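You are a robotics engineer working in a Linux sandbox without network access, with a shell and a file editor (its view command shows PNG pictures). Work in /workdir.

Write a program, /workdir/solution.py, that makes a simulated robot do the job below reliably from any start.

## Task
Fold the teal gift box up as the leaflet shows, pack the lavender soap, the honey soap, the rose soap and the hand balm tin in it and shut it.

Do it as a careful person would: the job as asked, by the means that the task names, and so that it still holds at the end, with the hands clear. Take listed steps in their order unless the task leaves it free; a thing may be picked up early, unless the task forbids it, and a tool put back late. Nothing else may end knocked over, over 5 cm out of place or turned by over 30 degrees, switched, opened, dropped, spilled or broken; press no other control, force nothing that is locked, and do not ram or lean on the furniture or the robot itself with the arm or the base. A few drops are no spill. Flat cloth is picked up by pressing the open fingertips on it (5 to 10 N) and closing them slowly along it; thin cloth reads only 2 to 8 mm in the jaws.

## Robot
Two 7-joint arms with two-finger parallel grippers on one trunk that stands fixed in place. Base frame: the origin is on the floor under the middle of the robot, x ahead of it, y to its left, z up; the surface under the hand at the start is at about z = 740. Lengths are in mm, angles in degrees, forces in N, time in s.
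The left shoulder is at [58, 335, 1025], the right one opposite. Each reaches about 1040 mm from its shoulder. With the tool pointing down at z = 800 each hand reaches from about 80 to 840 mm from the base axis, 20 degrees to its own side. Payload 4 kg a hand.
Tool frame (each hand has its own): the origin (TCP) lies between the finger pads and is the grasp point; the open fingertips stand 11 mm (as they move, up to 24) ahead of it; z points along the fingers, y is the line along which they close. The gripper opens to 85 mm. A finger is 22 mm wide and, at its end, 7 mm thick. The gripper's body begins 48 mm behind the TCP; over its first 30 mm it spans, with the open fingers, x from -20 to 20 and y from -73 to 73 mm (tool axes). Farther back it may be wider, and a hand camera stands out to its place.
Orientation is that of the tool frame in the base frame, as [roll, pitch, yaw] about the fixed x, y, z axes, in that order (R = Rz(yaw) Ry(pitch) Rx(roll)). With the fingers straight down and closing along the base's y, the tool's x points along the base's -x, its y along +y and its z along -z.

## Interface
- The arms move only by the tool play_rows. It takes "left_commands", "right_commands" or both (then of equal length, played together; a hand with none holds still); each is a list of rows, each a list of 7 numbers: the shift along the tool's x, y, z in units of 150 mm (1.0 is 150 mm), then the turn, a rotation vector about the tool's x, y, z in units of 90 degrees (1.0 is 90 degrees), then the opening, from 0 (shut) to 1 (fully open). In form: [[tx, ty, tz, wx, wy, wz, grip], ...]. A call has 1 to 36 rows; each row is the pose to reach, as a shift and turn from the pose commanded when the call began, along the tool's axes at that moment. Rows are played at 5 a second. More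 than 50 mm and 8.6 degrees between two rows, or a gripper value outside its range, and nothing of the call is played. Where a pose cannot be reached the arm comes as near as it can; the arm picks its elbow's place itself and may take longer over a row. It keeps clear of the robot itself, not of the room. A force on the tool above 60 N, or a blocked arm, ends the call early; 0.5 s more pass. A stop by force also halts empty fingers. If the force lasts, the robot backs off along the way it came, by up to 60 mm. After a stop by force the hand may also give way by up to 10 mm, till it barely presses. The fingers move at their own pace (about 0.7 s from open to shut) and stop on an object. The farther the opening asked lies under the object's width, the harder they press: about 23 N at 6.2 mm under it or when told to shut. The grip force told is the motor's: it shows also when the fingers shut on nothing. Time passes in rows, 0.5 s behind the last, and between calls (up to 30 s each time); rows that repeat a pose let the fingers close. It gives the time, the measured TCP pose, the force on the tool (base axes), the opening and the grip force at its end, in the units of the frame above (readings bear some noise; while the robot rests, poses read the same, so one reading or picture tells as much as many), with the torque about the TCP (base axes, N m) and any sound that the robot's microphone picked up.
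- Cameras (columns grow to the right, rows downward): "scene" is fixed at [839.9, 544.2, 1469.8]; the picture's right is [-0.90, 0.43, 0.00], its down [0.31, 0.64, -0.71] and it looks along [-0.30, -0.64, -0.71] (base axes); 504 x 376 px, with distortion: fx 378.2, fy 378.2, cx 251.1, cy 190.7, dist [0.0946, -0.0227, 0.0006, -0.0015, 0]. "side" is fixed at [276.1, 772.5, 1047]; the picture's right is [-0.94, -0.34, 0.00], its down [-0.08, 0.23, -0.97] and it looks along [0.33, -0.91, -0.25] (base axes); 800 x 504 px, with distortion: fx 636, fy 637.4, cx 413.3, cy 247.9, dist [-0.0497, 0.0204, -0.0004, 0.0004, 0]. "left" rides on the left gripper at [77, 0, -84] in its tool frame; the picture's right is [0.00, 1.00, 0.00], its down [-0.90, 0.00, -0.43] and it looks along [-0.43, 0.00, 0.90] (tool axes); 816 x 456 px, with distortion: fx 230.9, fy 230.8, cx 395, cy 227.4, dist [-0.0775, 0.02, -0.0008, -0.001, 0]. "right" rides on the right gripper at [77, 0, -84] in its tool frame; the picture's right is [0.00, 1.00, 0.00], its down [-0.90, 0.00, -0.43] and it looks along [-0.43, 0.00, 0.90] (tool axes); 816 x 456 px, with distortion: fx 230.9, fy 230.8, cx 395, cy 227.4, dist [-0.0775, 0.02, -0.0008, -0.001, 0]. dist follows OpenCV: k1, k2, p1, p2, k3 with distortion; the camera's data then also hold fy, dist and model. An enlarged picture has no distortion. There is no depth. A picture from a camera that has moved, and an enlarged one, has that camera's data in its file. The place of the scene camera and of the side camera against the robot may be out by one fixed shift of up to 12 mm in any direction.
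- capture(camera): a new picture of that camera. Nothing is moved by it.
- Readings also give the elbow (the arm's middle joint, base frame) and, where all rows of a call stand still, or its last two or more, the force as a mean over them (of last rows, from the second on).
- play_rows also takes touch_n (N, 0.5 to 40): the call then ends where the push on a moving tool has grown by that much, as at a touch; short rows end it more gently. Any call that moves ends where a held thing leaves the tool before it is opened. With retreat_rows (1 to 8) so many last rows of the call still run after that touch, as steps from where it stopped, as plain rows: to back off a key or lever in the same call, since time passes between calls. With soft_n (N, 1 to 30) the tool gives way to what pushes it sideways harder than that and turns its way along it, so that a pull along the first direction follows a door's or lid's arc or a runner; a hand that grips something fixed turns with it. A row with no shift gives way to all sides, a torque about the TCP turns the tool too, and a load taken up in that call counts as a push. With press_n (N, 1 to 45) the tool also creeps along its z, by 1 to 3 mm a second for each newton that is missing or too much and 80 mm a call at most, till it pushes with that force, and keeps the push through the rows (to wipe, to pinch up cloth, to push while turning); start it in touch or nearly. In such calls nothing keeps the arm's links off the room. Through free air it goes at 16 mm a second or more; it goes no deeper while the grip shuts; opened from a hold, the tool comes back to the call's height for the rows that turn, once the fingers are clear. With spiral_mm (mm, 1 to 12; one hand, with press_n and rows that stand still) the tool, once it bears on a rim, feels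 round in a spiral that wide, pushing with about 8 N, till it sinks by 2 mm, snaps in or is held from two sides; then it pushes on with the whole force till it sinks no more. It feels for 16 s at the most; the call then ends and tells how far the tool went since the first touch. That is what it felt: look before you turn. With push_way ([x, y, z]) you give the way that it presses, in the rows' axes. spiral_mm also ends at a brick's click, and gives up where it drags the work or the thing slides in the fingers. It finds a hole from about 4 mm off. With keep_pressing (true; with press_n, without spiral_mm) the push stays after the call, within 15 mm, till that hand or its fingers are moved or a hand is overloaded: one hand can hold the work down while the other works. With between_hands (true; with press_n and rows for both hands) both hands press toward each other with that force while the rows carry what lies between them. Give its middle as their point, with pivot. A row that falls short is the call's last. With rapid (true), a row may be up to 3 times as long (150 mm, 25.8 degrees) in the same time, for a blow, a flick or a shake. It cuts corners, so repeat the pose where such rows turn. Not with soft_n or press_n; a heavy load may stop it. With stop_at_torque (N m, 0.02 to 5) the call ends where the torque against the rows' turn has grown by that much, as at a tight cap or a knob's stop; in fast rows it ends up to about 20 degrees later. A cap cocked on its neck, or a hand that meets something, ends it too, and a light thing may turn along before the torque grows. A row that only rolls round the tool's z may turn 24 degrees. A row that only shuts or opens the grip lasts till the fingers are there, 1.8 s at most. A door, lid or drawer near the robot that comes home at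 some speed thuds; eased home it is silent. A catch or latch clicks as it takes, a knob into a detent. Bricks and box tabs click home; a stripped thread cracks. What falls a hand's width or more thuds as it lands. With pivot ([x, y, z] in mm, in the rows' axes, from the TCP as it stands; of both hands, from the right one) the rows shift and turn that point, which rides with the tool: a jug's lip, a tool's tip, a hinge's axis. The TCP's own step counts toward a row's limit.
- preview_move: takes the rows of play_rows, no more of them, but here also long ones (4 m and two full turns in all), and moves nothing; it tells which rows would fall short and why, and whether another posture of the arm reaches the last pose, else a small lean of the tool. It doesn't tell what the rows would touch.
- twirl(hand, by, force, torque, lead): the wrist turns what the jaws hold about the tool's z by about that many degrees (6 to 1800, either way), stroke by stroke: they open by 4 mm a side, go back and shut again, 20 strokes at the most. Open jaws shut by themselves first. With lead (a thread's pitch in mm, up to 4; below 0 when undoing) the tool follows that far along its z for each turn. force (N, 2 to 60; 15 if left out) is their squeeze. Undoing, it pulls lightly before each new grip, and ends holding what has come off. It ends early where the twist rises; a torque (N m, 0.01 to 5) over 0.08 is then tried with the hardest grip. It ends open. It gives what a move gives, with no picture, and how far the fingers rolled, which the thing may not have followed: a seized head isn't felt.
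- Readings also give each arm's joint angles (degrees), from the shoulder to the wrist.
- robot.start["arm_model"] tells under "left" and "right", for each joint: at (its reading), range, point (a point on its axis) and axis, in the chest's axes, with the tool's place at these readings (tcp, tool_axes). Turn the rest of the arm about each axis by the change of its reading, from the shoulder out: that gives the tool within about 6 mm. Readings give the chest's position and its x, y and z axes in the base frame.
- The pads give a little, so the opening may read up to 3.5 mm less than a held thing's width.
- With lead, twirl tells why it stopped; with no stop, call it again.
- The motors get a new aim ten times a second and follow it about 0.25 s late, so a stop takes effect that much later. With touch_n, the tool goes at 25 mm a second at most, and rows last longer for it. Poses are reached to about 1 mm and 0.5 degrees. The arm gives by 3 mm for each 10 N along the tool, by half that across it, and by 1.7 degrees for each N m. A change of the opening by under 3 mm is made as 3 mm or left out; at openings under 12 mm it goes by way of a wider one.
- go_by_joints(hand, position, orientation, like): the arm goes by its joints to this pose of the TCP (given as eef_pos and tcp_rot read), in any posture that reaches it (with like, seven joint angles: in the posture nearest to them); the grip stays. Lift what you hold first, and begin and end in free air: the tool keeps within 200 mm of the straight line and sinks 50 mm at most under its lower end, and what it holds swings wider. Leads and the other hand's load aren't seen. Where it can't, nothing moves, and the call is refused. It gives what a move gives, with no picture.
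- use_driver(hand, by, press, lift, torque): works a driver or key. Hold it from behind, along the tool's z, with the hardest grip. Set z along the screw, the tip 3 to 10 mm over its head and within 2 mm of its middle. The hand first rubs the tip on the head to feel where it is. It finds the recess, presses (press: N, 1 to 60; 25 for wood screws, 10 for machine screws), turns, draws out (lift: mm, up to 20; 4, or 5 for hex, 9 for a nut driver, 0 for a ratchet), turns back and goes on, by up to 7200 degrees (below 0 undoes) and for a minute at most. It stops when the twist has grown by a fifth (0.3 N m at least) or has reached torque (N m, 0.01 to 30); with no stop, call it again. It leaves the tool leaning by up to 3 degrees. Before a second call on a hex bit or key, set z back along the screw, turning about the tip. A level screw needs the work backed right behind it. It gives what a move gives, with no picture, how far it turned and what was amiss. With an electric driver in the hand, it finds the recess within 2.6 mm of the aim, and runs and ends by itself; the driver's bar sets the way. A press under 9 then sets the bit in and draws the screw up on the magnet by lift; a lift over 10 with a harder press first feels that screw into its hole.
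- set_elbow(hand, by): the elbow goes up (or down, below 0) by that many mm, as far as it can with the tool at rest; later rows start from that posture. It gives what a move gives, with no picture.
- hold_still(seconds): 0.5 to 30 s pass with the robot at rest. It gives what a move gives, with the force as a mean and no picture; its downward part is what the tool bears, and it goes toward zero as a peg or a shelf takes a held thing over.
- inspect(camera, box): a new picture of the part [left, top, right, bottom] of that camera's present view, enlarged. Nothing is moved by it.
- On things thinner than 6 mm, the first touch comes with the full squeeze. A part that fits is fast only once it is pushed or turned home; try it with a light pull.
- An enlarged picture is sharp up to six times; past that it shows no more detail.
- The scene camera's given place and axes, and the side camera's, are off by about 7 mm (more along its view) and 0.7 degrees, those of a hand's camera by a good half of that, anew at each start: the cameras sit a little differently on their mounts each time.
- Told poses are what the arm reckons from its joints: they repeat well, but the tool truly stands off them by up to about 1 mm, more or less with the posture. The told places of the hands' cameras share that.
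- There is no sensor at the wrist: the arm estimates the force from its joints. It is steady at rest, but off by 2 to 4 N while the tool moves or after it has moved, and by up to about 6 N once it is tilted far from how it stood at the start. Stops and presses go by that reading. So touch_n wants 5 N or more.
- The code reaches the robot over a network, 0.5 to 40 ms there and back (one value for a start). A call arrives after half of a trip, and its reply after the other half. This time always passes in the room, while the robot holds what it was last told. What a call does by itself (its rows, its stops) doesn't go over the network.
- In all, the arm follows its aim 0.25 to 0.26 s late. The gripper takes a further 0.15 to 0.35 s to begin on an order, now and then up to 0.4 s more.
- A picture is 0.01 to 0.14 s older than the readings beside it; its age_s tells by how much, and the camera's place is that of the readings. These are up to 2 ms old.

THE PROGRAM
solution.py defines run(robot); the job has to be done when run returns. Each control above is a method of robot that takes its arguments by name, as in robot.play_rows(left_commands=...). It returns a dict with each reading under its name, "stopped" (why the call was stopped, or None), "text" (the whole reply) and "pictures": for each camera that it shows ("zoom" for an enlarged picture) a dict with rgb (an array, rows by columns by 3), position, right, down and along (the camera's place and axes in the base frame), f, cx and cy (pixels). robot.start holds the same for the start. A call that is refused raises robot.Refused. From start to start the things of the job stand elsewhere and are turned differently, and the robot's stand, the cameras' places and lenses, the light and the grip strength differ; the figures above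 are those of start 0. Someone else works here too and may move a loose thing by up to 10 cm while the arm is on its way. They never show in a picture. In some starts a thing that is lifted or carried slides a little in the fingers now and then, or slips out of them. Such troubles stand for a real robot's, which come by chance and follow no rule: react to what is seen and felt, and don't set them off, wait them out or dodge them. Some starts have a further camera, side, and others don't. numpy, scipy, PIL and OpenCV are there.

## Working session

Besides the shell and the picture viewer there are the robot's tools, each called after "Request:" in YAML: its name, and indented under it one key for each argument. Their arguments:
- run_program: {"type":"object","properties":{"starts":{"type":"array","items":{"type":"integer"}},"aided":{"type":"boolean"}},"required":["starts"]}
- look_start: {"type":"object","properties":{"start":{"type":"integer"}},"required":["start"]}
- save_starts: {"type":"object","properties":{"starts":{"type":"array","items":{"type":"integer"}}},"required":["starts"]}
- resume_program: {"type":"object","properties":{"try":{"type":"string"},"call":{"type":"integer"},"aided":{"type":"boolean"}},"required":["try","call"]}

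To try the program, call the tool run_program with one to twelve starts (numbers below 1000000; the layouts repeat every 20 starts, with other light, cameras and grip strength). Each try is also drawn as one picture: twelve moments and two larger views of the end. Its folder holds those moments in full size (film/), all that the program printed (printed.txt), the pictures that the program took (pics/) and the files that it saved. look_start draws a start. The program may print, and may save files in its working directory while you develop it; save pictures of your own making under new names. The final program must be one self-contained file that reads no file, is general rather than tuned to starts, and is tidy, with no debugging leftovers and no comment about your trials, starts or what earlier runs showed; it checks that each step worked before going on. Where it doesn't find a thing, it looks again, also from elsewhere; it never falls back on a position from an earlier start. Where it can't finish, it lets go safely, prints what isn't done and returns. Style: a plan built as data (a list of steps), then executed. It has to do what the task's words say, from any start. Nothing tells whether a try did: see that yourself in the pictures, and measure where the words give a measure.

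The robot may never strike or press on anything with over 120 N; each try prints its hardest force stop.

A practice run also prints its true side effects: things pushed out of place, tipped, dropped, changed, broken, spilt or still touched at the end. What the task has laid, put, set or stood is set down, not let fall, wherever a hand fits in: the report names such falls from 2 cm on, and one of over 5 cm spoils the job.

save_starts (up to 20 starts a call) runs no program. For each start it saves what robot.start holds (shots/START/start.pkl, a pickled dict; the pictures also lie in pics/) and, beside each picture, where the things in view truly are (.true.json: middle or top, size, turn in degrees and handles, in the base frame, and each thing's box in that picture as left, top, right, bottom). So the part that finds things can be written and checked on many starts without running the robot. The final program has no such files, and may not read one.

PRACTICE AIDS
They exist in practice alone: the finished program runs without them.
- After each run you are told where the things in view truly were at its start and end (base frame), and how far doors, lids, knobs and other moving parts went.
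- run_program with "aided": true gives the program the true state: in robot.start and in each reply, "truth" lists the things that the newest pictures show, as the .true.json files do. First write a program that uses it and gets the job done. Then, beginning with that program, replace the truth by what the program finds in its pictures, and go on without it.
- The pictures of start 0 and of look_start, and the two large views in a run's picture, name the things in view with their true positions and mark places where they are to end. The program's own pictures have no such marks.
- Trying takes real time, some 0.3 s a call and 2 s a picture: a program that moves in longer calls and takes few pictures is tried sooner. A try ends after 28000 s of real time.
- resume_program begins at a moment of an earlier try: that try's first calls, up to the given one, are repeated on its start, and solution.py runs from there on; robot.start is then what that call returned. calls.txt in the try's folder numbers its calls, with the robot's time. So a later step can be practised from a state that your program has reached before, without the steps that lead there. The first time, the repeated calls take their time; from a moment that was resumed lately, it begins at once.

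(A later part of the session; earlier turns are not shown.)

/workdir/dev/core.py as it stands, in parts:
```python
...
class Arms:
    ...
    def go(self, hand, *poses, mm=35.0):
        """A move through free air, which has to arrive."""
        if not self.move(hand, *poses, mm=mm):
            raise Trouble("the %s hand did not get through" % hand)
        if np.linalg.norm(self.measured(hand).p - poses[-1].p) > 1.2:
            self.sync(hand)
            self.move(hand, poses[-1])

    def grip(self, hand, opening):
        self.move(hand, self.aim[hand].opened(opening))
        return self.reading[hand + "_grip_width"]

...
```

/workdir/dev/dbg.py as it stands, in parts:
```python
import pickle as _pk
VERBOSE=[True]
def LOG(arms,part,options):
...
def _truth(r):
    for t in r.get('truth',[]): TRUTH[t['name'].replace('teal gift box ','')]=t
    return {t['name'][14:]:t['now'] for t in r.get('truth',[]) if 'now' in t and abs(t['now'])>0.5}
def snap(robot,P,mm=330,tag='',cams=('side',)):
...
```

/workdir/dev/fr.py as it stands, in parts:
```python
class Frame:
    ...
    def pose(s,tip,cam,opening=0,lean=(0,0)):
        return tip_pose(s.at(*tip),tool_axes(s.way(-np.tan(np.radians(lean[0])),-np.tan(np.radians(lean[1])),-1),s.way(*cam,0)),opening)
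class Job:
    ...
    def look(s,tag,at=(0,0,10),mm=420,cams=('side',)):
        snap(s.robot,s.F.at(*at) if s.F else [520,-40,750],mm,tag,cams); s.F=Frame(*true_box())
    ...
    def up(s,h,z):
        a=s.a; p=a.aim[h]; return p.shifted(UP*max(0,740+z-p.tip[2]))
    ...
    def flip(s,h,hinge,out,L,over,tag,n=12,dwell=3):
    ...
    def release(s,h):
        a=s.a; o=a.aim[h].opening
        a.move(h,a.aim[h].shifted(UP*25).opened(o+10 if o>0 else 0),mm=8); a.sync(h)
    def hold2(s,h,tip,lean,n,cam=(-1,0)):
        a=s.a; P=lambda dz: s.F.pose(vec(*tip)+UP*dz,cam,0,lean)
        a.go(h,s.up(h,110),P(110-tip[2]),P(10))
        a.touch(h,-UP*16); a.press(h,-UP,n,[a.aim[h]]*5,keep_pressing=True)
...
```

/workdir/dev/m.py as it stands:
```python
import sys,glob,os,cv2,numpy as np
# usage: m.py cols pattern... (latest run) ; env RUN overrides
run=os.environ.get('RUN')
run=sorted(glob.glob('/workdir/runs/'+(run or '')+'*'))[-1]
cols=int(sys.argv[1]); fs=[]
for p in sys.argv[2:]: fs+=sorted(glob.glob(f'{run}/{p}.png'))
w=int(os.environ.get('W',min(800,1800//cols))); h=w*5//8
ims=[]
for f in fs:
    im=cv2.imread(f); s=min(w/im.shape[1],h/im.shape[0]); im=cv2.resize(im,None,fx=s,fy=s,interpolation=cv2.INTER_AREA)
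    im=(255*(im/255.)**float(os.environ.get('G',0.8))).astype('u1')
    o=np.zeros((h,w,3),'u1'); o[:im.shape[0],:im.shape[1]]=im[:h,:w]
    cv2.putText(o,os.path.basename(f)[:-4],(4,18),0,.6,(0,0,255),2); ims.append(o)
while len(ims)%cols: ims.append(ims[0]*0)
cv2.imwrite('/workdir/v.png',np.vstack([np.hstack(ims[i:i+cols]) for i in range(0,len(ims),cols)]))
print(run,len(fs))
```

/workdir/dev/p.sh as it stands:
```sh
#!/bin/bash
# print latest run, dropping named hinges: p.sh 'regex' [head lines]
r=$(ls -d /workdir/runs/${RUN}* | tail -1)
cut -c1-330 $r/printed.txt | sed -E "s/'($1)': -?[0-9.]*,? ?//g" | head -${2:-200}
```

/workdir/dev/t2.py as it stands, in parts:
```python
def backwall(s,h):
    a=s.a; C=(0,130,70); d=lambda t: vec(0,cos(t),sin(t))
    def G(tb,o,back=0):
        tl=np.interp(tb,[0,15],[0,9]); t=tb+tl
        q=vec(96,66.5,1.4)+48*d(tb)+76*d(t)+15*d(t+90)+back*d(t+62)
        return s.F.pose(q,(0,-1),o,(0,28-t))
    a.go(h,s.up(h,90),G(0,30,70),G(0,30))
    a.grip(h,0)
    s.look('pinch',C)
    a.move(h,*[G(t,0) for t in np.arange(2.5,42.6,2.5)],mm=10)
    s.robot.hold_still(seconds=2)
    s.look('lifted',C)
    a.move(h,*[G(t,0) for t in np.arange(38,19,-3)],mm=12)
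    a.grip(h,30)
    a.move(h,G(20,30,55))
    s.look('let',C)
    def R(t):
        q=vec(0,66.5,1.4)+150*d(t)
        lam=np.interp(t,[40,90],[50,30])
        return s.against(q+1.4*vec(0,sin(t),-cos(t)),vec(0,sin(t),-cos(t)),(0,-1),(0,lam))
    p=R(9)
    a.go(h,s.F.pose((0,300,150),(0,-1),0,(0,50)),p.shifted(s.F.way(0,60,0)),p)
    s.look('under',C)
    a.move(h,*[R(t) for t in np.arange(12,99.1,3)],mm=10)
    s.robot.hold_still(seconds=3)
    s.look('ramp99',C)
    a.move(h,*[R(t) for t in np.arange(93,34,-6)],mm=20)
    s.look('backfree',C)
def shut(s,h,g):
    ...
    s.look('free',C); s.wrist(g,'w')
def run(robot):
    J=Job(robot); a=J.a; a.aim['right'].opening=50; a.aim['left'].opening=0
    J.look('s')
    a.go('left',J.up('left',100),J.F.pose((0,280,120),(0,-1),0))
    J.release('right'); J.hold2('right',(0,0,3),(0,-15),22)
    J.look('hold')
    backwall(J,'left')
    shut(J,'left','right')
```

```bash
cd /workdir && python3 dev/m.py 4 'z0[2-9]*' 'z1[0-9]*' 'z2*' && dev/p.sh 'inner wall|front wall|wall top|left side|right side|left front ear|right front ear' 48 | cut -c1-220 | tail -42
```

```text
/workdir/runs/025_start0 20
z01_hold {'right back ear': 82.5, 'left back ear': 83.7, 'lid flap': 100.2} [516.0, -42.0, 741.0] 0.0 0
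  t=330.3 L[612.5 158.5 778.0] F[-1.5 2.3 0.0] w30 r[517.5 -46.4 766.0] F[-5.9 -5.6 23.1] w0
  t=331.1 L[611.4 160.4 776.8] F[-1.4 1.9 -0.4] w30 r[517.6 -46.4 766.0] F[-5.7 -5.8 22.6] w0
  t=332.4 L[612.6 159.7 777.5] F[0.9 0.6 -0.3] w3 r[517.7 -46.3 766.0] F[-5.5 -5.6 22.5] w0
z02_pinch {'right lid wing': 90.4, 'right back ear': 82.5, 'lid flap': 100.2} [516.0, -42.0, 741.0] 0.0 0
  t=336.3 L[612.0 87.4 864.3] F[-0.6 4.6 -1.1] w3 r[517.9 -45.6 766.4] F[-4.7 -4.0 21.9] w0
z03_lifted {'right lid wing': 90.8, 'back wall': 43.0, 'right back ear': 85.7, 'lid flap': 100.2, 'left back ear': 85.5, } [517.0, -41.0, 741.0] 1.0 0
  t=340.9 L[610.8 130.4 833.2] F[3.8 -0.4 0.5] w3 r[517.9 -45.3 766.4] F[-4.4 -3.9 21.9] w0
  t=342.1 L[609.5 131.6 831.4] F[-0.7 1.0 -0.9] w30 r[517.9 -45.3 766.4] F[-4.4 -3.6 21.7] w0
  t=343.0 L[609.4 130.8 886.7] F[2.3 0.9 0.2] w30 r[517.9 -45.3 766.4] F[-4.1 -3.6 21.3] w0
z04_let {'back wall': 15.5, 'right lid wing': 90.7, 'right back ear': 82.6, 'left back ear': 83.8} [517.0, -41.0, 741.0] 1.0 0
  t=346.5 L[512.4 195.4 765.9] F[0.1 0.6 1.2] w0 r[518.0 -45.3 766.4] F[-4.5 -3.5 21.8] w0
z05_under {'lid flap': 100.2, 'back wall': 15.5, 'right back ear': 82.6, } [517.0, -41.0, 741.0] 1.0 0
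  t=353.1 L[515.1 25.3 912.0] F[-0.9 2.7 0.7] w0 r[518.1 -45.2 766.4] F[-4.2 -3.5 21.4] w0
z06_ramp99 {'lid flap': 100.2, 'lid': 11.4, 'back wall': 90.5, 'right back ear': 90.0, 'left back ear': 90.0, } [517.0, -41.0, 741.0] 1.0 0
  t=359.2 L[513.3 169.5 841.6] F[-0.8 -0.2 -1.7] w0 r[518.2 -45.2 766.4] F[-4.5 -4.1 22.3] w0
z07_backfree {'lid flap': 100.2, 'lid': 0.7, 'back wall': 43.4, 'right back ear': 85.5, 'left back ear': 85.6, } [517.0, -41.0, 741.0] 1.0 0
  t=360.6 R[517.8 -46.9 780.8] F[-0.9 -1.4 2.0] w0
  t=368.3 R[517.7 -101.9 866.3] F[-0.6 -2.2 0.8] w0
  t=370.8 R[518.3 -114.9 822.6] F[0.5 -1.8 0.7] w0
  t=373.2 R[518.9 -115.7 814.0] F[-0.8 -2.1 0.8] w0 |touch
  t=374.7 R[519.1 -115.3 813.5] F[-6.1 -4.6 21.0] w0
z08_hold {'lid flap': 100.2, 'lid': 0.6, 'left lid wing': 94.0, 'right lid wing': 90.7, 'back wall': 43.0} [517.0, -41.0, 741.0] 1.0 0
  t=375.4 L[513.2 168.1 823.9] F[-0.9 0.4 0.3] w0 r[519.1 -115.3 813.5] F[-6.1 -4.5 21.2] w0
  t=378.9 L[514.7 44.3 895.0] F[0.4 2.0 0.3] w0 r[519.3 -115.9 813.6] F[-4.8 -3.9 19.0] w0
  t=381.9 L[516.0 -22.5 861.5] F[-1.4 3.0 0.6] w0 r[519.4 -115.3 813.4] F[-4.9 -4.3 20.1] w0
z09_shut56 {'lid': 51.5, 'lid flap': 100.2, 'left lid wing': 94.0, 'back wall': 90.5, 'right lid wing': 90.7, 'left back ear': 90.1, 'right back ear': 90.1} [517.0, -41.0, 742.0] 1.0 0
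  t=383.4 L[516.0 -31.6 850.3] F[0.4 2.1 1.6] w0 r[519.5 -115.2 813.4] F[-5.0 -4.3 20.4] w0
z11_shut66 {'lid flap': 100.2, 'lid': 62.3, 'back wall': 90.5, 'left lid wing': 94.0, 'right lid wing': 90.7, 'left back ear': 90.0, 'right back ear': 90.0} [517.0, -41.0, 742.0] 1.0 0
  t=384.6 L[515.8 -35.2 842.5] F[-1.0 1.3 3.0] w0 r[519.5 -115.3 813.4] F[-4.9 -4.5 20.1] w0
z12_shut72 {'lid flap': 105.8, 'lid': 68.7, 'back wall': 90.5, 'left lid wing': 94.0, 'right lid wing': 90.7, 'left back ear': 90.0, 'right back ear': 90.0} [517.0, -41.0, 741.0] 1.0 0
  t=385.9 L[515.9 -38.8 832.3] F[-1.1 1.4 2.9] w0 r[519.5 -115.3 813.4] F[-5.0 -4.5 20.4] w0
z13_shut80 {'lid flap': 108.0, 'lid': 76.8, 'back wall': 90.5, 'left lid wing': 94.0, 'right lid wing': 90.7, 'left back ear': 90.0, 'right back ear': 90.0} [517.0, -41.0, 741.0] 1.0 0
  t=388.5 R[518.8 -175.5 833.8] F[-1.1 -1.0 0.9] w0
z15_away {'lid': 77.2, 'lid flap': 100.1, 'back wall': 90.5, 'left lid wing': 94.0, 'right lid wing': 90.7, 'left back ear': 90.0, 'right back ear': 90.0} [517.0, -41.0, 741.0] 1.0 0
  t=390.1 L[516.3 -42.7 818.0] F[0.6 0.2 1.2] w0
z16_shut90 {'lid': 87.5, 'lid flap': 100.0, 'back wall': 90.5, 'left lid wing': 94.0, 'right lid wing': 90.7, 'left back ear': 90.0, 'right back ear': 90.0} [517.0, -43.0, 741.0] 1.0 0
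  t=392.2 L[516.5 -42.8 810.2] F[-0.9 1.2 8.2] w0
z17_pressed8 {'lid': 92.9, 'lid flap': 100.0, 'back wall': 90.5, 'left lid wing': 94.0, 'left back ear': 90.0, 'right lid wing': 90.7, 'right back ear': 90.0} [517.0, -43.0, 741.0] 1.0 0
  t=394.3 L[516.5 -42.8 809.9] F[-2.0 2.9 15.8] w0
z18_pressed16 {'lid': 92.9, 'lid flap': 100.3, 'back wall': 90.6, 'left lid wing': 94.0, 'left back ear': 90.1, 'right lid wing': 90.7, 'right back ear': 90.1} [517.0, -43.0, 741.0] 1.0 0
  t=396.9 L[516.7 -43.2 822.0] F[0.6 1.0 1.4] w0
```

View /workdir/v.png

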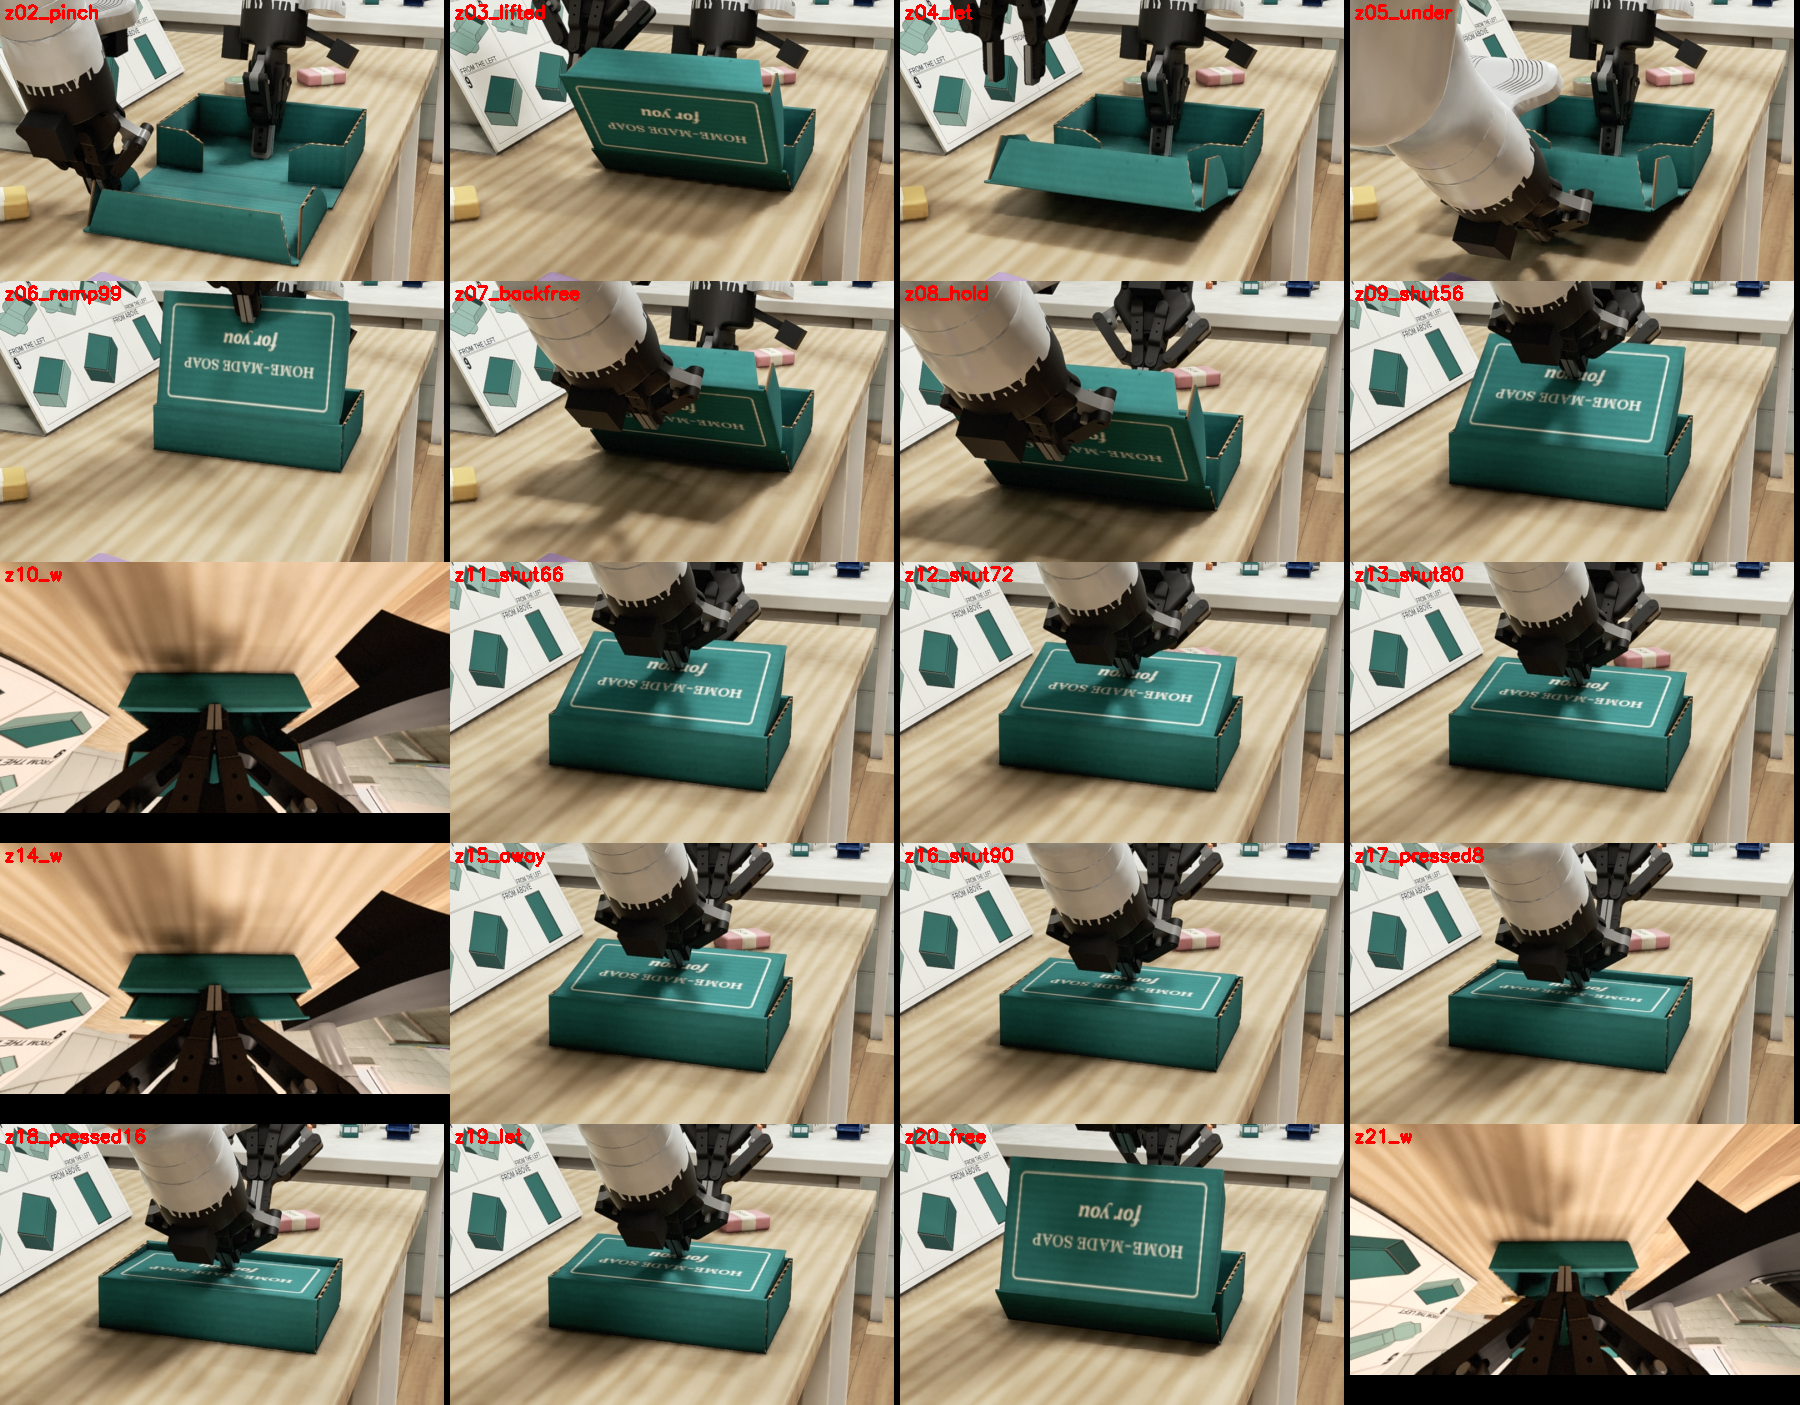

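```bash
cd /workdir && python3 - <<'EOF'
s=open('dev/t2.py').read()
s=s[:s.index('def run(robot)')]+'''def run(robot):
    J=Job(robot); a=J.a; a.aim['right'].opening=0; a.aim['left'].opening=0
    J.look('s'); VERBOSE[0]=False
    shut(J,'left','right')
'''
open('dev/t2.py','w').write(s)
EOF
cat dev/core.py dev/dbg.py dev/fr.py dev/t2.py > solution.py
```

```text
(no output)
```

Request:
resume_program:
  try: "024_start0"
  call: 214
  aided: true

```text
start 0: the program ran to its end; ended at 411 s after 34 calls; force stops 0; side effects: gift box flap is still touched; picture: runs/026_start0/film.png
truly, at the start (base frame, mm): teal gift box middle [562.0, -71.0, 741.0], turned 8.0 degrees; lavender soap middle [534.0, 323.0, 750.0], turned 78.0 degrees; teal gift box inside top [561.0, -69.0, 743.0], turned 8.0 degrees; honey soap middle [711.0, 193.0, 750.0], turned 38.0 degrees; rose soap middle [530.0, -406.0, 750.0], turned -140.0 degrees; hand balm tin middle [633.0, -309.0, 749.0], turned 16.0 degrees; teal gift box lid flap middle [525.0, 184.0, 741.0], turned to 0.0 degrees (shut 90.0, open 0.0); teal gift box lid middle [537.0, 104.0, 741.0], turned to -0.0 degrees (shut 90.0, open 0.0); teal gift box left lid wing middle [423.0, 90.0, 741.0], turned to 0.0 degrees (shut 90.0, open 0.0); teal gift box right lid wing middle [650.0, 123.0, 741.0], turned to 0.0 degrees (shut 90.0, open 0.0); teal gift box back wall middle [549.0, 19.0, 741.0], turned to -0.0 degrees (shut 90.0, open 0.0); teal gift box left back ear middle [425.0, 1.0, 741.0], turned to 0.0 degrees (shut 90.0, open 0.0); teal gift box left front ear middle [450.0, -180.0, 741.0], turned to -0.0 degrees (shut 90.0, open 0.0); teal gift box right back ear middle [673.0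, 36.0, 741.0], turned to 0.0 degrees (shut 90.0, open 0.0); teal gift box inner wall middle [582.0, -214.0, 741.0], turned to -0.0 degrees (shut 90.0, open 0.0); teal gift box wall top middle [578.0, -188.0, 741.0], turned to -0.0 degrees (shut 90.0, open 0.0)
truly, at the end (base frame, mm): teal gift box middle [516.0, -79.0, 742.0], turned 1.0 degrees; lavender soap middle [534.0, 323.0, 750.0], turned 78.0 degrees; teal gift box inside top [516.0, -77.0, 743.0], turned 1.0 degrees; honey soap middle [711.0, 193.0, 750.0], turned 38.0 degrees; rose soap middle [530.0, -406.0, 750.0], turned -140.0 degrees; hand balm tin middle [633.0, -309.0, 749.0], turned 16.0 degrees; teal gift box lid flap middle [516.0, -57.0, 903.0], turned to 37.0 degrees (shut 90.0, open 0.0); teal gift box wall top middle [517.0, -143.0, 790.0], turned to 89.3 degrees (shut 90.0, open 0.0); teal gift box front wall middle [517.0, -146.0, 766.0], turned to 89.4 degrees (shut 90.0, open 0.0); teal gift box inner wall middle [517.0, -139.0, 766.0], turned to 89.9 degrees (shut 90.0, open 0.0); teal gift box lid middle [515.0, -13.0, 838.0], turned to 56.8 degrees (shut 90.0, open 0.0); teal gift box right lid wing middle [610.0, -29.0, 833.0], turned to 97.9 degrees (shut 90.0, open 0.0); teal gift box left lid wing middle [419.0, -32.0, 833.0], turned to 94.0 degrees (shut 90.0, open 0.0); teal gift box left side middle [414.0, -81.0, 766.0], turned to 89.2 degrees (shut 90.0, open 0.0); teal gift box right side middle [618.0, -77.0, 766.0], turned to 89.2 degrees (shut 90.0, open 0.0); teal gift box back wall middle [515.0, 0.0, 762.0], turned to 58.4 degrees (shut 90.0, open 0.0)
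truly, parts that move: teal gift box lid flap turns from 90 (shut) to 0 (open) degrees: 0 at the start, 0 to 100.2 on the way, 37 at the end; teal gift box lid turns from 90 (shut) to 0 (open) degrees: -0 at the start, -0.1 to 88 on the way, 56.8 at the end; teal gift box left lid wing turns from 90 (shut) to 0 (open) degrees: 0 at the start, 0 to 94.1 on the way, 94 at the end; teal gift box right lid wing turns from 90 (shut) to 0 (open) degrees: 0 at the start, 0 to 98.1 on the way, 97.9 at the end; teal gift box back wall turns from 90 (shut) to 0 (open) degrees: -0 at the start, -0.1 to 90.6 on the way, 58.4 at the end; teal gift box left back ear turns from 90 (shut) to 0 (open) degrees: 0 at the start, 0 to 90.1 on the way, 89.5 at the end; teal gift box left front ear turns from 90 (shut) to 0 (open) degrees: -0 at the start, -0 to -0 on the way, -0 at the end; teal gift box right back ear turns from 90 (shut) to 0 (open) degrees: 0 at the start, 0 to 90.1 on the way, 89.5 at the end
4.0, 'left side': 89.2, 'right side': 89.1, 'back wall': 44.3} [515.0, -43.0, 742.0] 1.0 0
z02_shut56 {'wall top': 89.3, 'lid': 52.6, 'lid flap': 81.3, 'front wall': 89.4, 'inner wall': 89.9, 'back wall': 90.5, 'left lid wing': 94.0, 'right lid wing': 98.0, 'left back ear': 90.1, 'right back ear': 90.1} [516.0, -43.0, 742.0] 1.0 1
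z04_shut66 {'wall top': 89.3, 'lid flap': 79.9, 'lid': 59.9, 'front wall': 89.4, 'inner wall': 89.9, 'back wall': 90.6, 'left lid wing': 94.0, 'right lid wing': 98.0, 'left back ear': 90.1, 'right back ear': 90.1} [516.0, -43.0, 742.0] 1.0 0
z05_shut72 {'wall top': 89.3, 'lid flap': 75.6, 'lid': 61.5, 'front wall': 89.4, 'inner wall': 89.9, 'back wall': 90.6, 'left lid wing': 94.0, 'right lid wing': 98.0, 'left back ear': 90.1, 'right back ear': 90.1} [516.0, -43.0, 741.0] 1.0 0
z06_shut80 {'wall top': 89.3, 'lid': 65.0, 'lid flap': 65.7, 'front wall': 89.4, 'inner wall': 89.9, 'back wall': 90.5, 'left lid wing': 94.0, 'right lid wing': 98.0, 'left back ear': 90.1, 'right back ear': 90.1} [516.0, -43.0, 741.0] 1.0 0
z08_away {'lid': 77.3, 'lid flap': 38.0, 'wall top': 89.3, 'inner wall': 89.9, 'front wall': 89.4, 'back wall': 90.5, 'left lid wing': 94.0, 'right lid wing': 98.0, 'left back ear': 90.0, 'right back ear': 90.0} [516.0, -45.0, 741.0] 0.0 0
z09_shut90 {'lid': 85.9, 'lid flap': 29.4, 'wall top': 89.3, 'inner wall': 89.9, 'back wall': 90.5, 'front wall': 89.4, 'right lid wing': 98.0, 'left lid wing': 94.0, 'left back ear': 90.1, 'right back ear': 90.1} [516.0, -46.0, 741.0] 0.0 0
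z10_pressed8 {'lid': 86.4, 'lid flap': 24.5, 'wall top': 89.3, 'inner wall': 89.9, 'back wall': 90.5, 'front wall': 89.4, 'right lid wing': 98.0, 'left lid wing': 94.0, 'left back ear': 90.1, 'right back ear': 90.1} [516.0, -46.0, 741.0] 0.0 0
z11_pressed16 {'lid': 88.0, 'lid flap': 3.0, 'wall top': 89.3, 'inner wall': 89.9, 'back wall': 90.5, 'front wall': 89.4, 'right lid wing': 98.0, 'left lid wing': 94.0, 'left back ear': 90.1, 'right back ear': 90.1} [516.0, -46.0, 741.0] 0.0 0
z12_let {'lid': 79.9, 'lid flap': 33.3, 'wall top': 89.3, 'inner wall': 89.9, 'front wall': 89.4, 'back wall': 89.5, 'left lid wing': 94.0, 'right lid wing': 98.0, 'left back ear': 89.5, 'right back ear': 89.5} [516.0, -48.0, 741.0] 0.0 0
z13_free {'lid flap': 37.0, 'wall top': 89.3, 'front wall': 89.4, 'inner wall': 89.9, 'lid': 56.8, 'right lid wing': 97.9, 'left lid wing': 94.0, 'left side': 89.2, 'right side': 89.2, 'back wall': 58.4} [516.0, -79.0, 742.0] 1.0 0
```

View /workdir/ortho0.png

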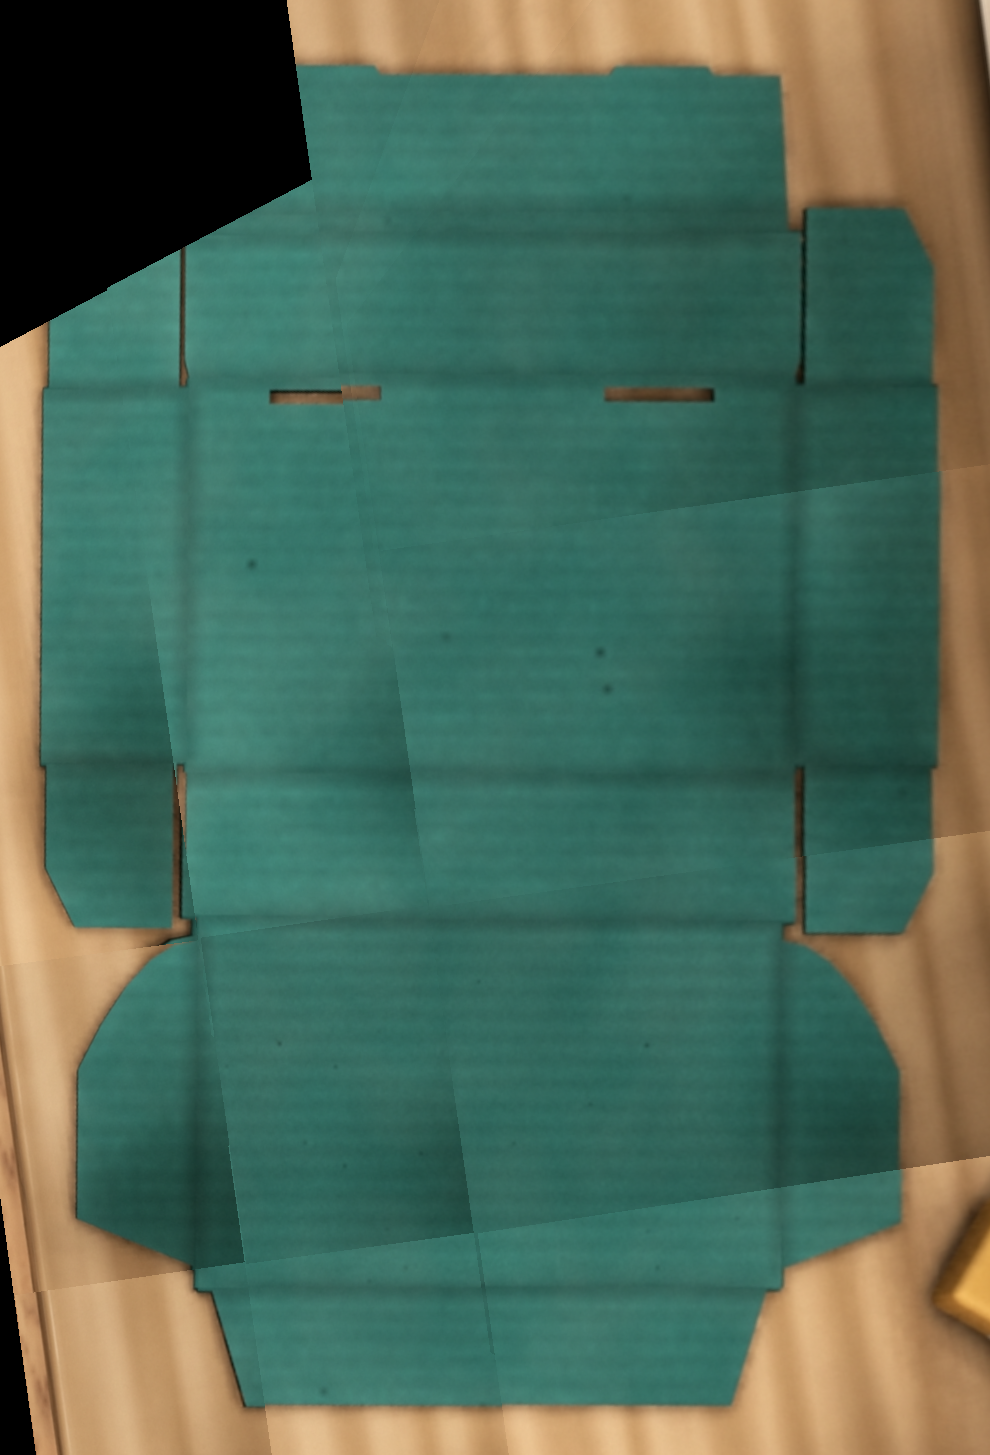

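```bash
cd /workdir && sed -n 121,187p runs/023*/calls.txt | tr '\n' ';'; echo; RUN=023 dev/p.sh 'inner wall|front wall|wall top|left side|right side|left front ear|right front ear' 100 | cut -c1-200 | grep -n '^z' ; tail -22 runs/023*/solution.py
```

```text
121 184.1 s play_rows;122 184.1 s capture;123 184.1 s inspect;124 186.0 s play_rows;125 190.7 s play_rows;126 190.7 s inspect;127 192.0 s play_rows;128 194.1 s play_rows;129 195.6 s play_rows;130 198.4 s play_rows;131 200.7 s play_rows;132 200.7 s inspect;133 204.0 s play_rows;134 207.5 s hold_still;135 207.5 s inspect;136 210.3 s play_rows;137 210.3 s capture;138 210.3 s inspect;139 212.8 s play_rows;140 214.9 s play_rows;141 214.9 s inspect;142 217.5 s play_rows;143 221.0 s hold_still;144 221.0 s inspect;145 223.7 s play_rows;146 223.7 s inspect;147 223.8 s capture;148 225.8 s play_rows;149 227.2 s play_rows;150 232.3 s play_rows;151 234.4 s play_rows;152 236.1 s play_rows;153 236.1 s inspect;154 236.1 s capture;155 238.8 s play_rows;156 241.1 s play_rows;157 246.0 s play_rows;158 246.0 s inspect;159 246.9 s play_rows;160 250.7 s play_rows;161 256.2 s hold_still;162 256.2 s inspect;163 258.5 s play_rows;164 258.5 s inspect;165 266.2 s play_rows;166 268.2 s play_rows;167 268.9 s play_rows;168 271.2 s play_rows;169 276.1 s play_rows;170 276.1 s inspect;171 277.0 s play_rows;172 281.1 s play_rows;173 286.6 s hold_still;174 286.6 s inspect;175 289.2 s play_rows;176 289.2 s inspect;177 293.1 s play_rows;178 294.0 s play_rows;179 296.3 s play_rows;180 301.2 s play_rows;181 301.2 s inspect;182 302.2 s play_rows;183 305.7 s play_rows;184 311.2 s hold_still;185 311.2 s inspect;186 313.5 s play_rows;187 313.5 s inspect;
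1:z00_s {'left back ear': 83.8, } [511.0, -43.0, 741.0] 1.0 0
4:z01_farback_45 {'right back ear': 41.0, } [511.0, -43.0, 741.0] 1.0 0
6:z02_farback_over {'right back ear': 145.5, 'left back ear': 83.8} [511.0, -43.0, 741.0] 1.0 0
8:z03_farback_free {'right back ear': 82.6, } [511.0, -43.0, 741.0] 1.0 0
14:z05_hold {'right back ear': 82.6, 'left back ear': 83.7, } [511.0, -42.0, 742.0] 1.0 0
18:z07_nearwing_lift {'left lid wing': 45.6, 'left back ear': 83.7, 'right back ear': 82.5, } [517.0, -41.0, 742.0] 0.0 0
21:z08_nearwing_over {'left lid wing': 161.1, 'left back ear': 83.7, 'right back ear': 82.5, } [517.0, -41.0, 742.0] 0.0 0
23:z09_nearwing_free {'left lid wing': 94.1, 'left back ear': 83.7, 'right back ear': 82.5, } [517.0, -41.0, 742.0] 0.0 0
29:z10_flap_lift {'lid flap': 43.4, 'left back ear': 83.7, 'right back ear': 82.5, 'left lid wing': 94.1, } [517.0, -41.0, 742.0] 0.0 0
32:z11_flap_over {'lid flap': 171.2, 'left back ear': 83.7, 'right back ear': 82.5, 'left lid wing': 94.1, } [517.0, -41.0, 742.0] 0.0 0
34:z12_flap_free {'lid flap': 100.2, 'left back ear': 83.7, 'right back ear': 82.5, 'left lid wing': 94.1, } [517.0, -41.0, 742.0] 0.0 0
39:z13_farwing_lift {'right lid wing': 56.7, 'left back ear': 83.7, 'right back ear': 82.5, 'left lid wing': 94.1, 'lid flap': 100.2, } [517.0, -40.0, 742.0] 0.0 0
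42:z14_farwing_over {'right lid wing': 167.5, 'lid flap': 100.2, 'left back ear': 83.7, 'right back ear': 82.5, 'left lid wing': 94.1, } [517.0, -40.0, 742.0] 0.0 0
44:z15_farwing_free {'right lid wing': 98.1, 'left back ear': 83.7, 'right back ear': 82.5, 'left lid wing': 94.1, 'lid flap': 100.2, } [517.0, -40.0, 742.0] 0.0 0
        a.move(h,*[R(t) for t in np.arange(15,60.1,3)],mm=10)
        s.look('ramp60',C)
        a.move(h,*[R(t) for t in np.arange(63,99.1,3)],mm=10)
        s.robot.hold_still(seconds=3)
        s.look('ramp99',C)
        a.move(h,*[R(t) for t in np.arange(93,40,-6)],mm=20)
        s.look('backfree',C)
    def release(s,h):
        a=s.a; o=a.aim[h].opening
        a.move(h,a.aim[h].shifted(UP*25).opened(o+10 if o>0 else 0),mm=8); a.sync(h)
def run(robot):
    J=Job(robot); a=J.a; a.aim['right'].opening=0; a.aim['left'].opening=0
    J.look('s')
    J.ear('left',1,1,150,'farback',r=36,lean=0,cam=(-1,0))
    J.wrist('right','ears')
    a.go('left',J.F.pose((0,300,130),(-1,0),0))
    J.release('right'); J.hold('right',(0,135),-30)
    J.look('hold'); J.wrist('right','hold')
    J.flip('left',(-97,195),(-1,0),40,160,'nearwing',dwell=5)
    J.flip('left',(45,237.5),(0,1),40,172,'flap',dwell=5)
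    J.flip('left',(97,195),(1,0),40,160,'farwing',dwell=5)
    J.wrist('right','lid')
```

```bash
cd /workdir && python3 - <<'EOF'
s=open('dev/t2.py').read()
s=s.replace("G(0,30,70),G(0,30)","G(0,56,70),G(0,56)").replace("a.grip(h,30)","a.grip(h,56)").replace("G(20,30,55)","G(20,56,55)")
s=s[:s.index('def run(robot)')]+'''def run(robot):
    J=Job(robot); a=J.a; a.aim['right'].opening=50; a.aim['left'].opening=0
    J.look('s'); VERBOSE[0]=False
    J.flip('left',(-97,195),(-1,0),40,115,'nearwing',dwell=1)
    J.flip('left',(45,237.5),(0,1),40,172,'flap',dwell=5)
    J.flip('left',(97,195),(1,0),40,115,'farwing',dwell=1)
    a.go('left',J.up('left',100),J.F.pose((0,280,120),(0,-1),0))
    J.release('right'); J.hold2('right',(0,0,3),(0,-15),22)
    J.look('hold')
    backwall(J,'left'); VERBOSE[0]=True
    shut(J,'left','right')
'''
open('dev/t2.py','w').write(s)
s=open('dev/dbg.py').read()
s=s.replace("and abs(t['now'])>0.5}","and abs(t['now'])>0.5 and not any(k in t['name'] for k in HIDE)}").replace("VERBOSE=[True]","VERBOSE=[True]; HIDE=['inner wall','front wall','wall top',' ear']")
open('dev/dbg.py','w').write(s)
EOF
cat dev/core.py dev/dbg.py dev/fr.py dev/t2.py > solution.py
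```

```text
(no output)
```

Request:
resume_program:
  try: "023_start0"
  call: 152
  aided: true

```text
start 0: the program ran to its end; ended at 396 s after 92 calls; force stops 0; side effects: none; picture: runs/027_start0/film.png
truly, at the start (base frame, mm): teal gift box middle [562.0, -71.0, 741.0], turned 8.0 degrees; lavender soap middle [534.0, 323.0, 750.0], turned 78.0 degrees; teal gift box inside top [561.0, -69.0, 743.0], turned 8.0 degrees; honey soap middle [711.0, 193.0, 750.0], turned 38.0 degrees; rose soap middle [530.0, -406.0, 750.0], turned -140.0 degrees; hand balm tin middle [633.0, -309.0, 749.0], turned 16.0 degrees; teal gift box lid flap middle [525.0, 184.0, 741.0], turned to 0.0 degrees (shut 90.0, open 0.0); teal gift box lid middle [537.0, 104.0, 741.0], turned to -0.0 degrees (shut 90.0, open 0.0); teal gift box left lid wing middle [423.0, 90.0, 741.0], turned to 0.0 degrees (shut 90.0, open 0.0); teal gift box right lid wing middle [650.0, 123.0, 741.0], turned to 0.0 degrees (shut 90.0, open 0.0); teal gift box back wall middle [549.0, 19.0, 741.0], turned to -0.0 degrees (shut 90.0, open 0.0); teal gift box left back ear middle [425.0, 1.0, 741.0], turned to 0.0 degrees (shut 90.0, open 0.0); teal gift box left front ear middle [450.0, -180.0, 741.0], turned to -0.0 degrees (shut 90.0, open 0.0); teal gift box right back ear middle [673.0, 36.0, 741.0], turned to 0.0 degrees (shut 90.0, open 0.0); teal gift box inner wall middle [582.0, -214.0, 741.0], turned to -0.0 degrees (shut 90.0, open 0.0); teal gift box wall top middle [578.0, -188.0, 741.0], turned to -0.0 degrees (shut 90.0, open 0.0)
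truly, at the end (base frame, mm): teal gift box middle [517.0, -108.0, 741.0], turned 1.0 degrees; lavender soap middle [534.0, 323.0, 750.0], turned 78.0 degrees; teal gift box inside top [517.0, -106.0, 743.0], turned 1.0 degrees; honey soap middle [711.0, 193.0, 750.0], turned 38.0 degrees; rose soap middle [530.0, -406.0, 750.0], turned -140.0 degrees; hand balm tin middle [633.0, -309.0, 749.0], turned 16.0 degrees; teal gift box lid flap middle [516.0, -59.0, 891.0], turned to 100.5 degrees (shut 90.0, open 0.0); teal gift box wall top middle [518.0, -172.0, 790.0], turned to 88.6 degrees (shut 90.0, open 0.0); teal gift box front wall middle [518.0, -175.0, 766.0], turned to 89.4 degrees (shut 90.0, open 0.0); teal gift box inner wall middle [518.0, -168.0, 766.0], turned to 90.5 degrees (shut 90.0, open 0.0); teal gift box lid middle [516.0, -26.0, 839.0], turned to 52.1 degrees (shut 90.0, open 0.0); teal gift box left front ear middle [445.0, -173.0, 766.0], turned to 89.6 degrees (shut 90.0, open 0.0); teal gift box left side middle [415.0, -110.0, 766.0], turned to 89.1 degrees (shut 90.0, open 0.0); teal gift box right side middle [619.0, -107.0, 766.0], turned to 89.1 degrees (shut 90.0, open 0.0); teal gift box right lid wing middle [631.0, -26.0, 842.0], turned to 1.3 degrees (shut 90.0, open 0.0); teal gift box left lid wing middle [401.0, -29.0, 842.0], turned to 1.4 degrees (shut 90.0, open 0.0)
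truly, parts that move: teal gift box lid flap turns from 90 (shut) to 0 (open) degrees: 0 at the start, 0 to 171.6 on the way, 100.5 at the end; teal gift box lid turns from 90 (shut) to 0 (open) degrees: -0 at the start, -0 to 89.4 on the way, 52.1 at the end; teal gift box left lid wing turns from 90 (shut) to 0 (open) degrees: 0 at the start, -5.7 to 120.8 on the way, 1.4 at the end; teal gift box right lid wing turns from 90 (shut) to 0 (open) degrees: 0 at the start, 0 to 119.8 on the way, 1.3 at the end; teal gift box back wall turns from 90 (shut) to 0 (open) degrees: -0 at the start, -0.1 to 91.3 on the way, 90.4 at the end; teal gift box left back ear turns from 90 (shut) to 0 (open) degrees: 0 at the start, 0 to 108.2 on the way, 89.9 at the end; teal gift box left front ear turns from 90 (shut) to 0 (open) degrees: -0 at the start, -0 to 90.5 on the way, 89.6 at the end; teal gift box right back ear turns from 90 (shut) to 0 (open) degrees: 0 at the start, -11.3 to 145.5 on the way, 89.9 at the end
 778.7] F[0.0 -1.9 0.6] w0
  t=358.8 R[516.6 -102.4 866.5] F[-0.3 -2.6 1.1] w0
  t=361.3 R[517.0 -116.6 822.6] F[0.0 -1.2 1.3] w0
  t=363.8 R[517.2 -116.7 814.0] F[-0.7 -1.1 1.7] w0 |touch
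  t=365.3 R[517.2 -116.5 813.6] F[-5.2 -3.9 20.4] w0
z17_hold {'lid flap': 100.8, 'lid': 0.6, 'left lid wing': 64.6, 'right lid wing': 64.4, 'right side': 89.1, 'left side': 89.2} [516.0, -42.0, 741.0] 1.0 0
  t=366.0 L[511.6 166.4 825.1] F[-0.9 3.0 -0.2] w0 r[517.3 -116.4 813.6] F[-5.3 -3.9 20.4] w0
  t=369.6 L[514.1 42.2 895.3] F[-2.3 2.7 -0.1] w0 r[517.4 -116.3 813.6] F[-4.9 -3.4 19.7] w0
  t=372.5 L[517.3 -19.7 869.5] F[-4.7 14.2 19.0] w0 r[519.2 -118.3 813.2] F[-2.4 -5.9 19.4] w0
z18_shut56 {'lid': 43.0, 'lid flap': 100.8, 'back wall': 90.8, 'left lid wing': 62.6, 'right lid wing': 62.5} [518.0, -44.0, 741.0] 0.0 0
  t=374.0 L[517.5 -33.1 853.7] F[-0.3 3.6 9.0] w0 r[519.2 -118.1 813.2] F[-2.6 -5.7 19.7] w0
z20_shut66 {'lid': 58.1, 'lid flap': 100.8, 'back wall': 91.3, 'left lid wing': 29.9, 'right lid wing': 29.9} [518.0, -44.0, 741.0] 0.0 0
  t=375.2 L[517.5 -37.4 845.3] F[-0.7 2.9 6.7] w0 r[519.2 -118.1 813.2] F[-2.6 -5.6 19.9] w0
z21_shut72 {'lid flap': 106.1, 'lid': 65.3, 'back wall': 91.2, 'left lid wing': 19.4, 'right lid wing': 19.4} [518.0, -44.0, 741.0] 0.0 0
  t=376.5 L[517.3 -41.4 834.4] F[-1.2 3.3 4.4] w0 r[519.2 -118.1 813.2] F[-2.6 -5.6 19.8] w0
z22_shut80 {'lid flap': 109.7, 'lid': 74.2, 'back wall': 91.1, 'left lid wing': 7.4} [518.0, -44.0, 741.0] 0.0 0
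  t=379.1 R[518.0 -176.3 834.1] F[-0.3 -0.9 0.6] w0
z24_away {'lid': 75.7, 'lid flap': 100.7, 'back wall': 90.7, 'left lid wing': 6.0} [517.0, -45.0, 741.0] 0.0 0
  t=380.6 L[516.9 -45.1 819.5] F[-0.9 2.9 4.0] w0
z25_shut90 {'lid': 86.1, 'lid flap': 100.6, 'back wall': 90.7, 'left side': 89.0} [517.0, -46.0, 741.0] 0.0 0
  t=382.8 L[516.8 -45.3 814.8] F[-1.1 3.1 9.2] w0
z26_pressed8 {'lid': 89.4, 'lid flap': 100.6, 'back wall': 90.6, 'left side': 89.1} [517.0, -46.0, 741.0] 0.0 0
  t=384.9 L[516.7 -45.1 814.6] F[-2.3 2.4 15.3] w0
z27_pressed16 {'lid': 89.3, 'lid flap': 100.5, 'back wall': 90.7, 'left side': 89.1} [517.0, -46.0, 741.0] 0.0 0
  t=387.5 L[515.7 -45.1 825.0] F[0.1 1.8 -0.3] w0
z28_let {'lid': 82.2, 'lid flap': 100.5, 'back wall': 90.4, 'left lid wing': -5.6} [516.0, -47.0, 741.0] 0.0 0
  t=390.0 L[517.3 -46.2 925.2] F[0.2 0.4 -1.6] w0
z29_free {'lid flap': 100.5, 'lid': 52.1, 'left side': 89.1, 'right side': 89.1, 'right lid wing': 1.3, 'left lid wing': 1.4} [517.0, -108.0, 741.0] 1.0 0
```

```bash
cd /workdir && python3 dev/m.py 3 'z17*' 'z18*' 'z19*' 'z20*' 'z26*' 'z29*' && dev/p.sh 'left side|right side' 30 | cut -c1-200
```

```text
/workdir/runs/027_start0 6
z00_s {} [511.0, -42.0, 742.0] 1.0 0
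z01_nearwing_lift {'left lid wing': 44.3, } [517.0, -41.0, 742.0] 0.0 0
z02_nearwing_over {'left lid wing': 120.8, } [517.0, -41.0, 742.0] 0.0 0
z03_nearwing_free {'left lid wing': 64.6, } [517.0, -41.0, 742.0] 0.0 0
z04_flap_lift {'lid flap': 43.2, 'left lid wing': 64.6, } [517.0, -41.0, 742.0] 0.0 0
z05_flap_over {'lid flap': 171.6, 'left lid wing': 64.6, } [517.0, -41.0, 742.0] 0.0 0
z06_flap_free {'lid flap': 100.8, 'left lid wing': 64.6, } [517.0, -41.0, 742.0] 0.0 0
z07_farwing_lift {'right lid wing': 45.9, 'lid flap': 100.8, 'left lid wing': 64.6, } [517.0, -40.0, 742.0] 0.0 0
z08_farwing_over {'right lid wing': 119.8, 'lid flap': 100.8, 'left lid wing': 64.6, } [517.0, -40.0, 742.0] 0.0 0
z09_farwing_free {'right lid wing': 64.4, 'lid flap': 100.8, 'left lid wing': 64.6, } [517.0, -40.0, 742.0] 0.0 0
z10_hold {} [516.0, -43.0, 741.0] 0.0 0
z11_pinch {'right lid wing': 90.1, } [516.0, -43.0, 741.0] 0.0 0
z12_lifted {'right lid wing': 90.3, 'back wall': 45.8, 'lid flap': 100.8} [516.0, -42.0, 741.0] 1.0 0
z13_let {'right lid wing': 64.4, 'back wall': 18.0, } [516.0, -41.0, 741.0] 1.0 0
z14_under {'lid flap': 100.8, 'back wall': 18.0, } [516.0, -41.0, 741.0] 1.0 0
z15_ramp99 {'lid flap': 100.8, 'lid': 11.8, 'back wall': 90.5, } [516.0, -41.0, 741.0] 1.0 0
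z16_backfree {'lid flap': 100.8, 'lid': 0.7, 'back wall': 43.4, } [516.0, -41.0, 741.0] 1.0 0
  t=351.0 R[516.7 -45.7 778.7] F[0.0 -1.9 0.6] w0
  t=358.8 R[516.6 -102.4 866.5] F[-0.3 -2.6 1.1] w0
  t=361.3 R[517.0 -116.6 822.6] F[0.0 -1.2 1.3] w0
  t=363.8 R[517.2 -116.7 814.0] F[-0.7 -1.1 1.7] w0 |touch
  t=365.3 R[517.2 -116.5 813.6] F[-5.2 -3.9 20.4] w0
z17_hold {'lid flap': 100.8, 'lid': 0.6, 'left lid wing': 64.6, 'right lid wing': 64.4, } [516.0, -42.0, 741.0] 1.0 0
  t=366.0 L[511.6 166.4 825.1] F[-0.9 3.0 -0.2] w0 r[517.3 -116.4 813.6] F[-5.3 -3.9 20.4] w0
  t=369.6 L[514.1 42.2 895.3] F[-2.3 2.7 -0.1] w0 r[517.4 -116.3 813.6] F[-4.9 -3.4 19.7] w0
  t=372.5 L[517.3 -19.7 869.5] F[-4.7 14.2 19.0] w0 r[519.2 -118.3 813.2] F[-2.4 -5.9 19.4] w0
z18_shut56 {'lid': 43.0, 'lid flap': 100.8, 'back wall': 90.8, 'left lid wing': 62.6, 'right lid wing': 62.5} [518.0, -44.0, 741.0] 0.0 0
  t=374.0 L[517.5 -33.1 853.7] F[-0.3 3.6 9.0] w0 r[519.2 -118.1 813.2] F[-2.6 -5.7 19.7] w0
z20_shut66 {'lid': 58.1, 'lid flap': 100.8, 'back wall': 91.3, 'left lid wing': 29.9, 'right lid wing': 29.9} [518.0, -44.0, 741.0] 0.0 0
  t=375.2 L[517.5 -37.4 845.3] F[-0.7 2.9 6.7] w0 r[519.2 -118.1 813.2] F[-2.6 -5.6 19.9] w0
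```

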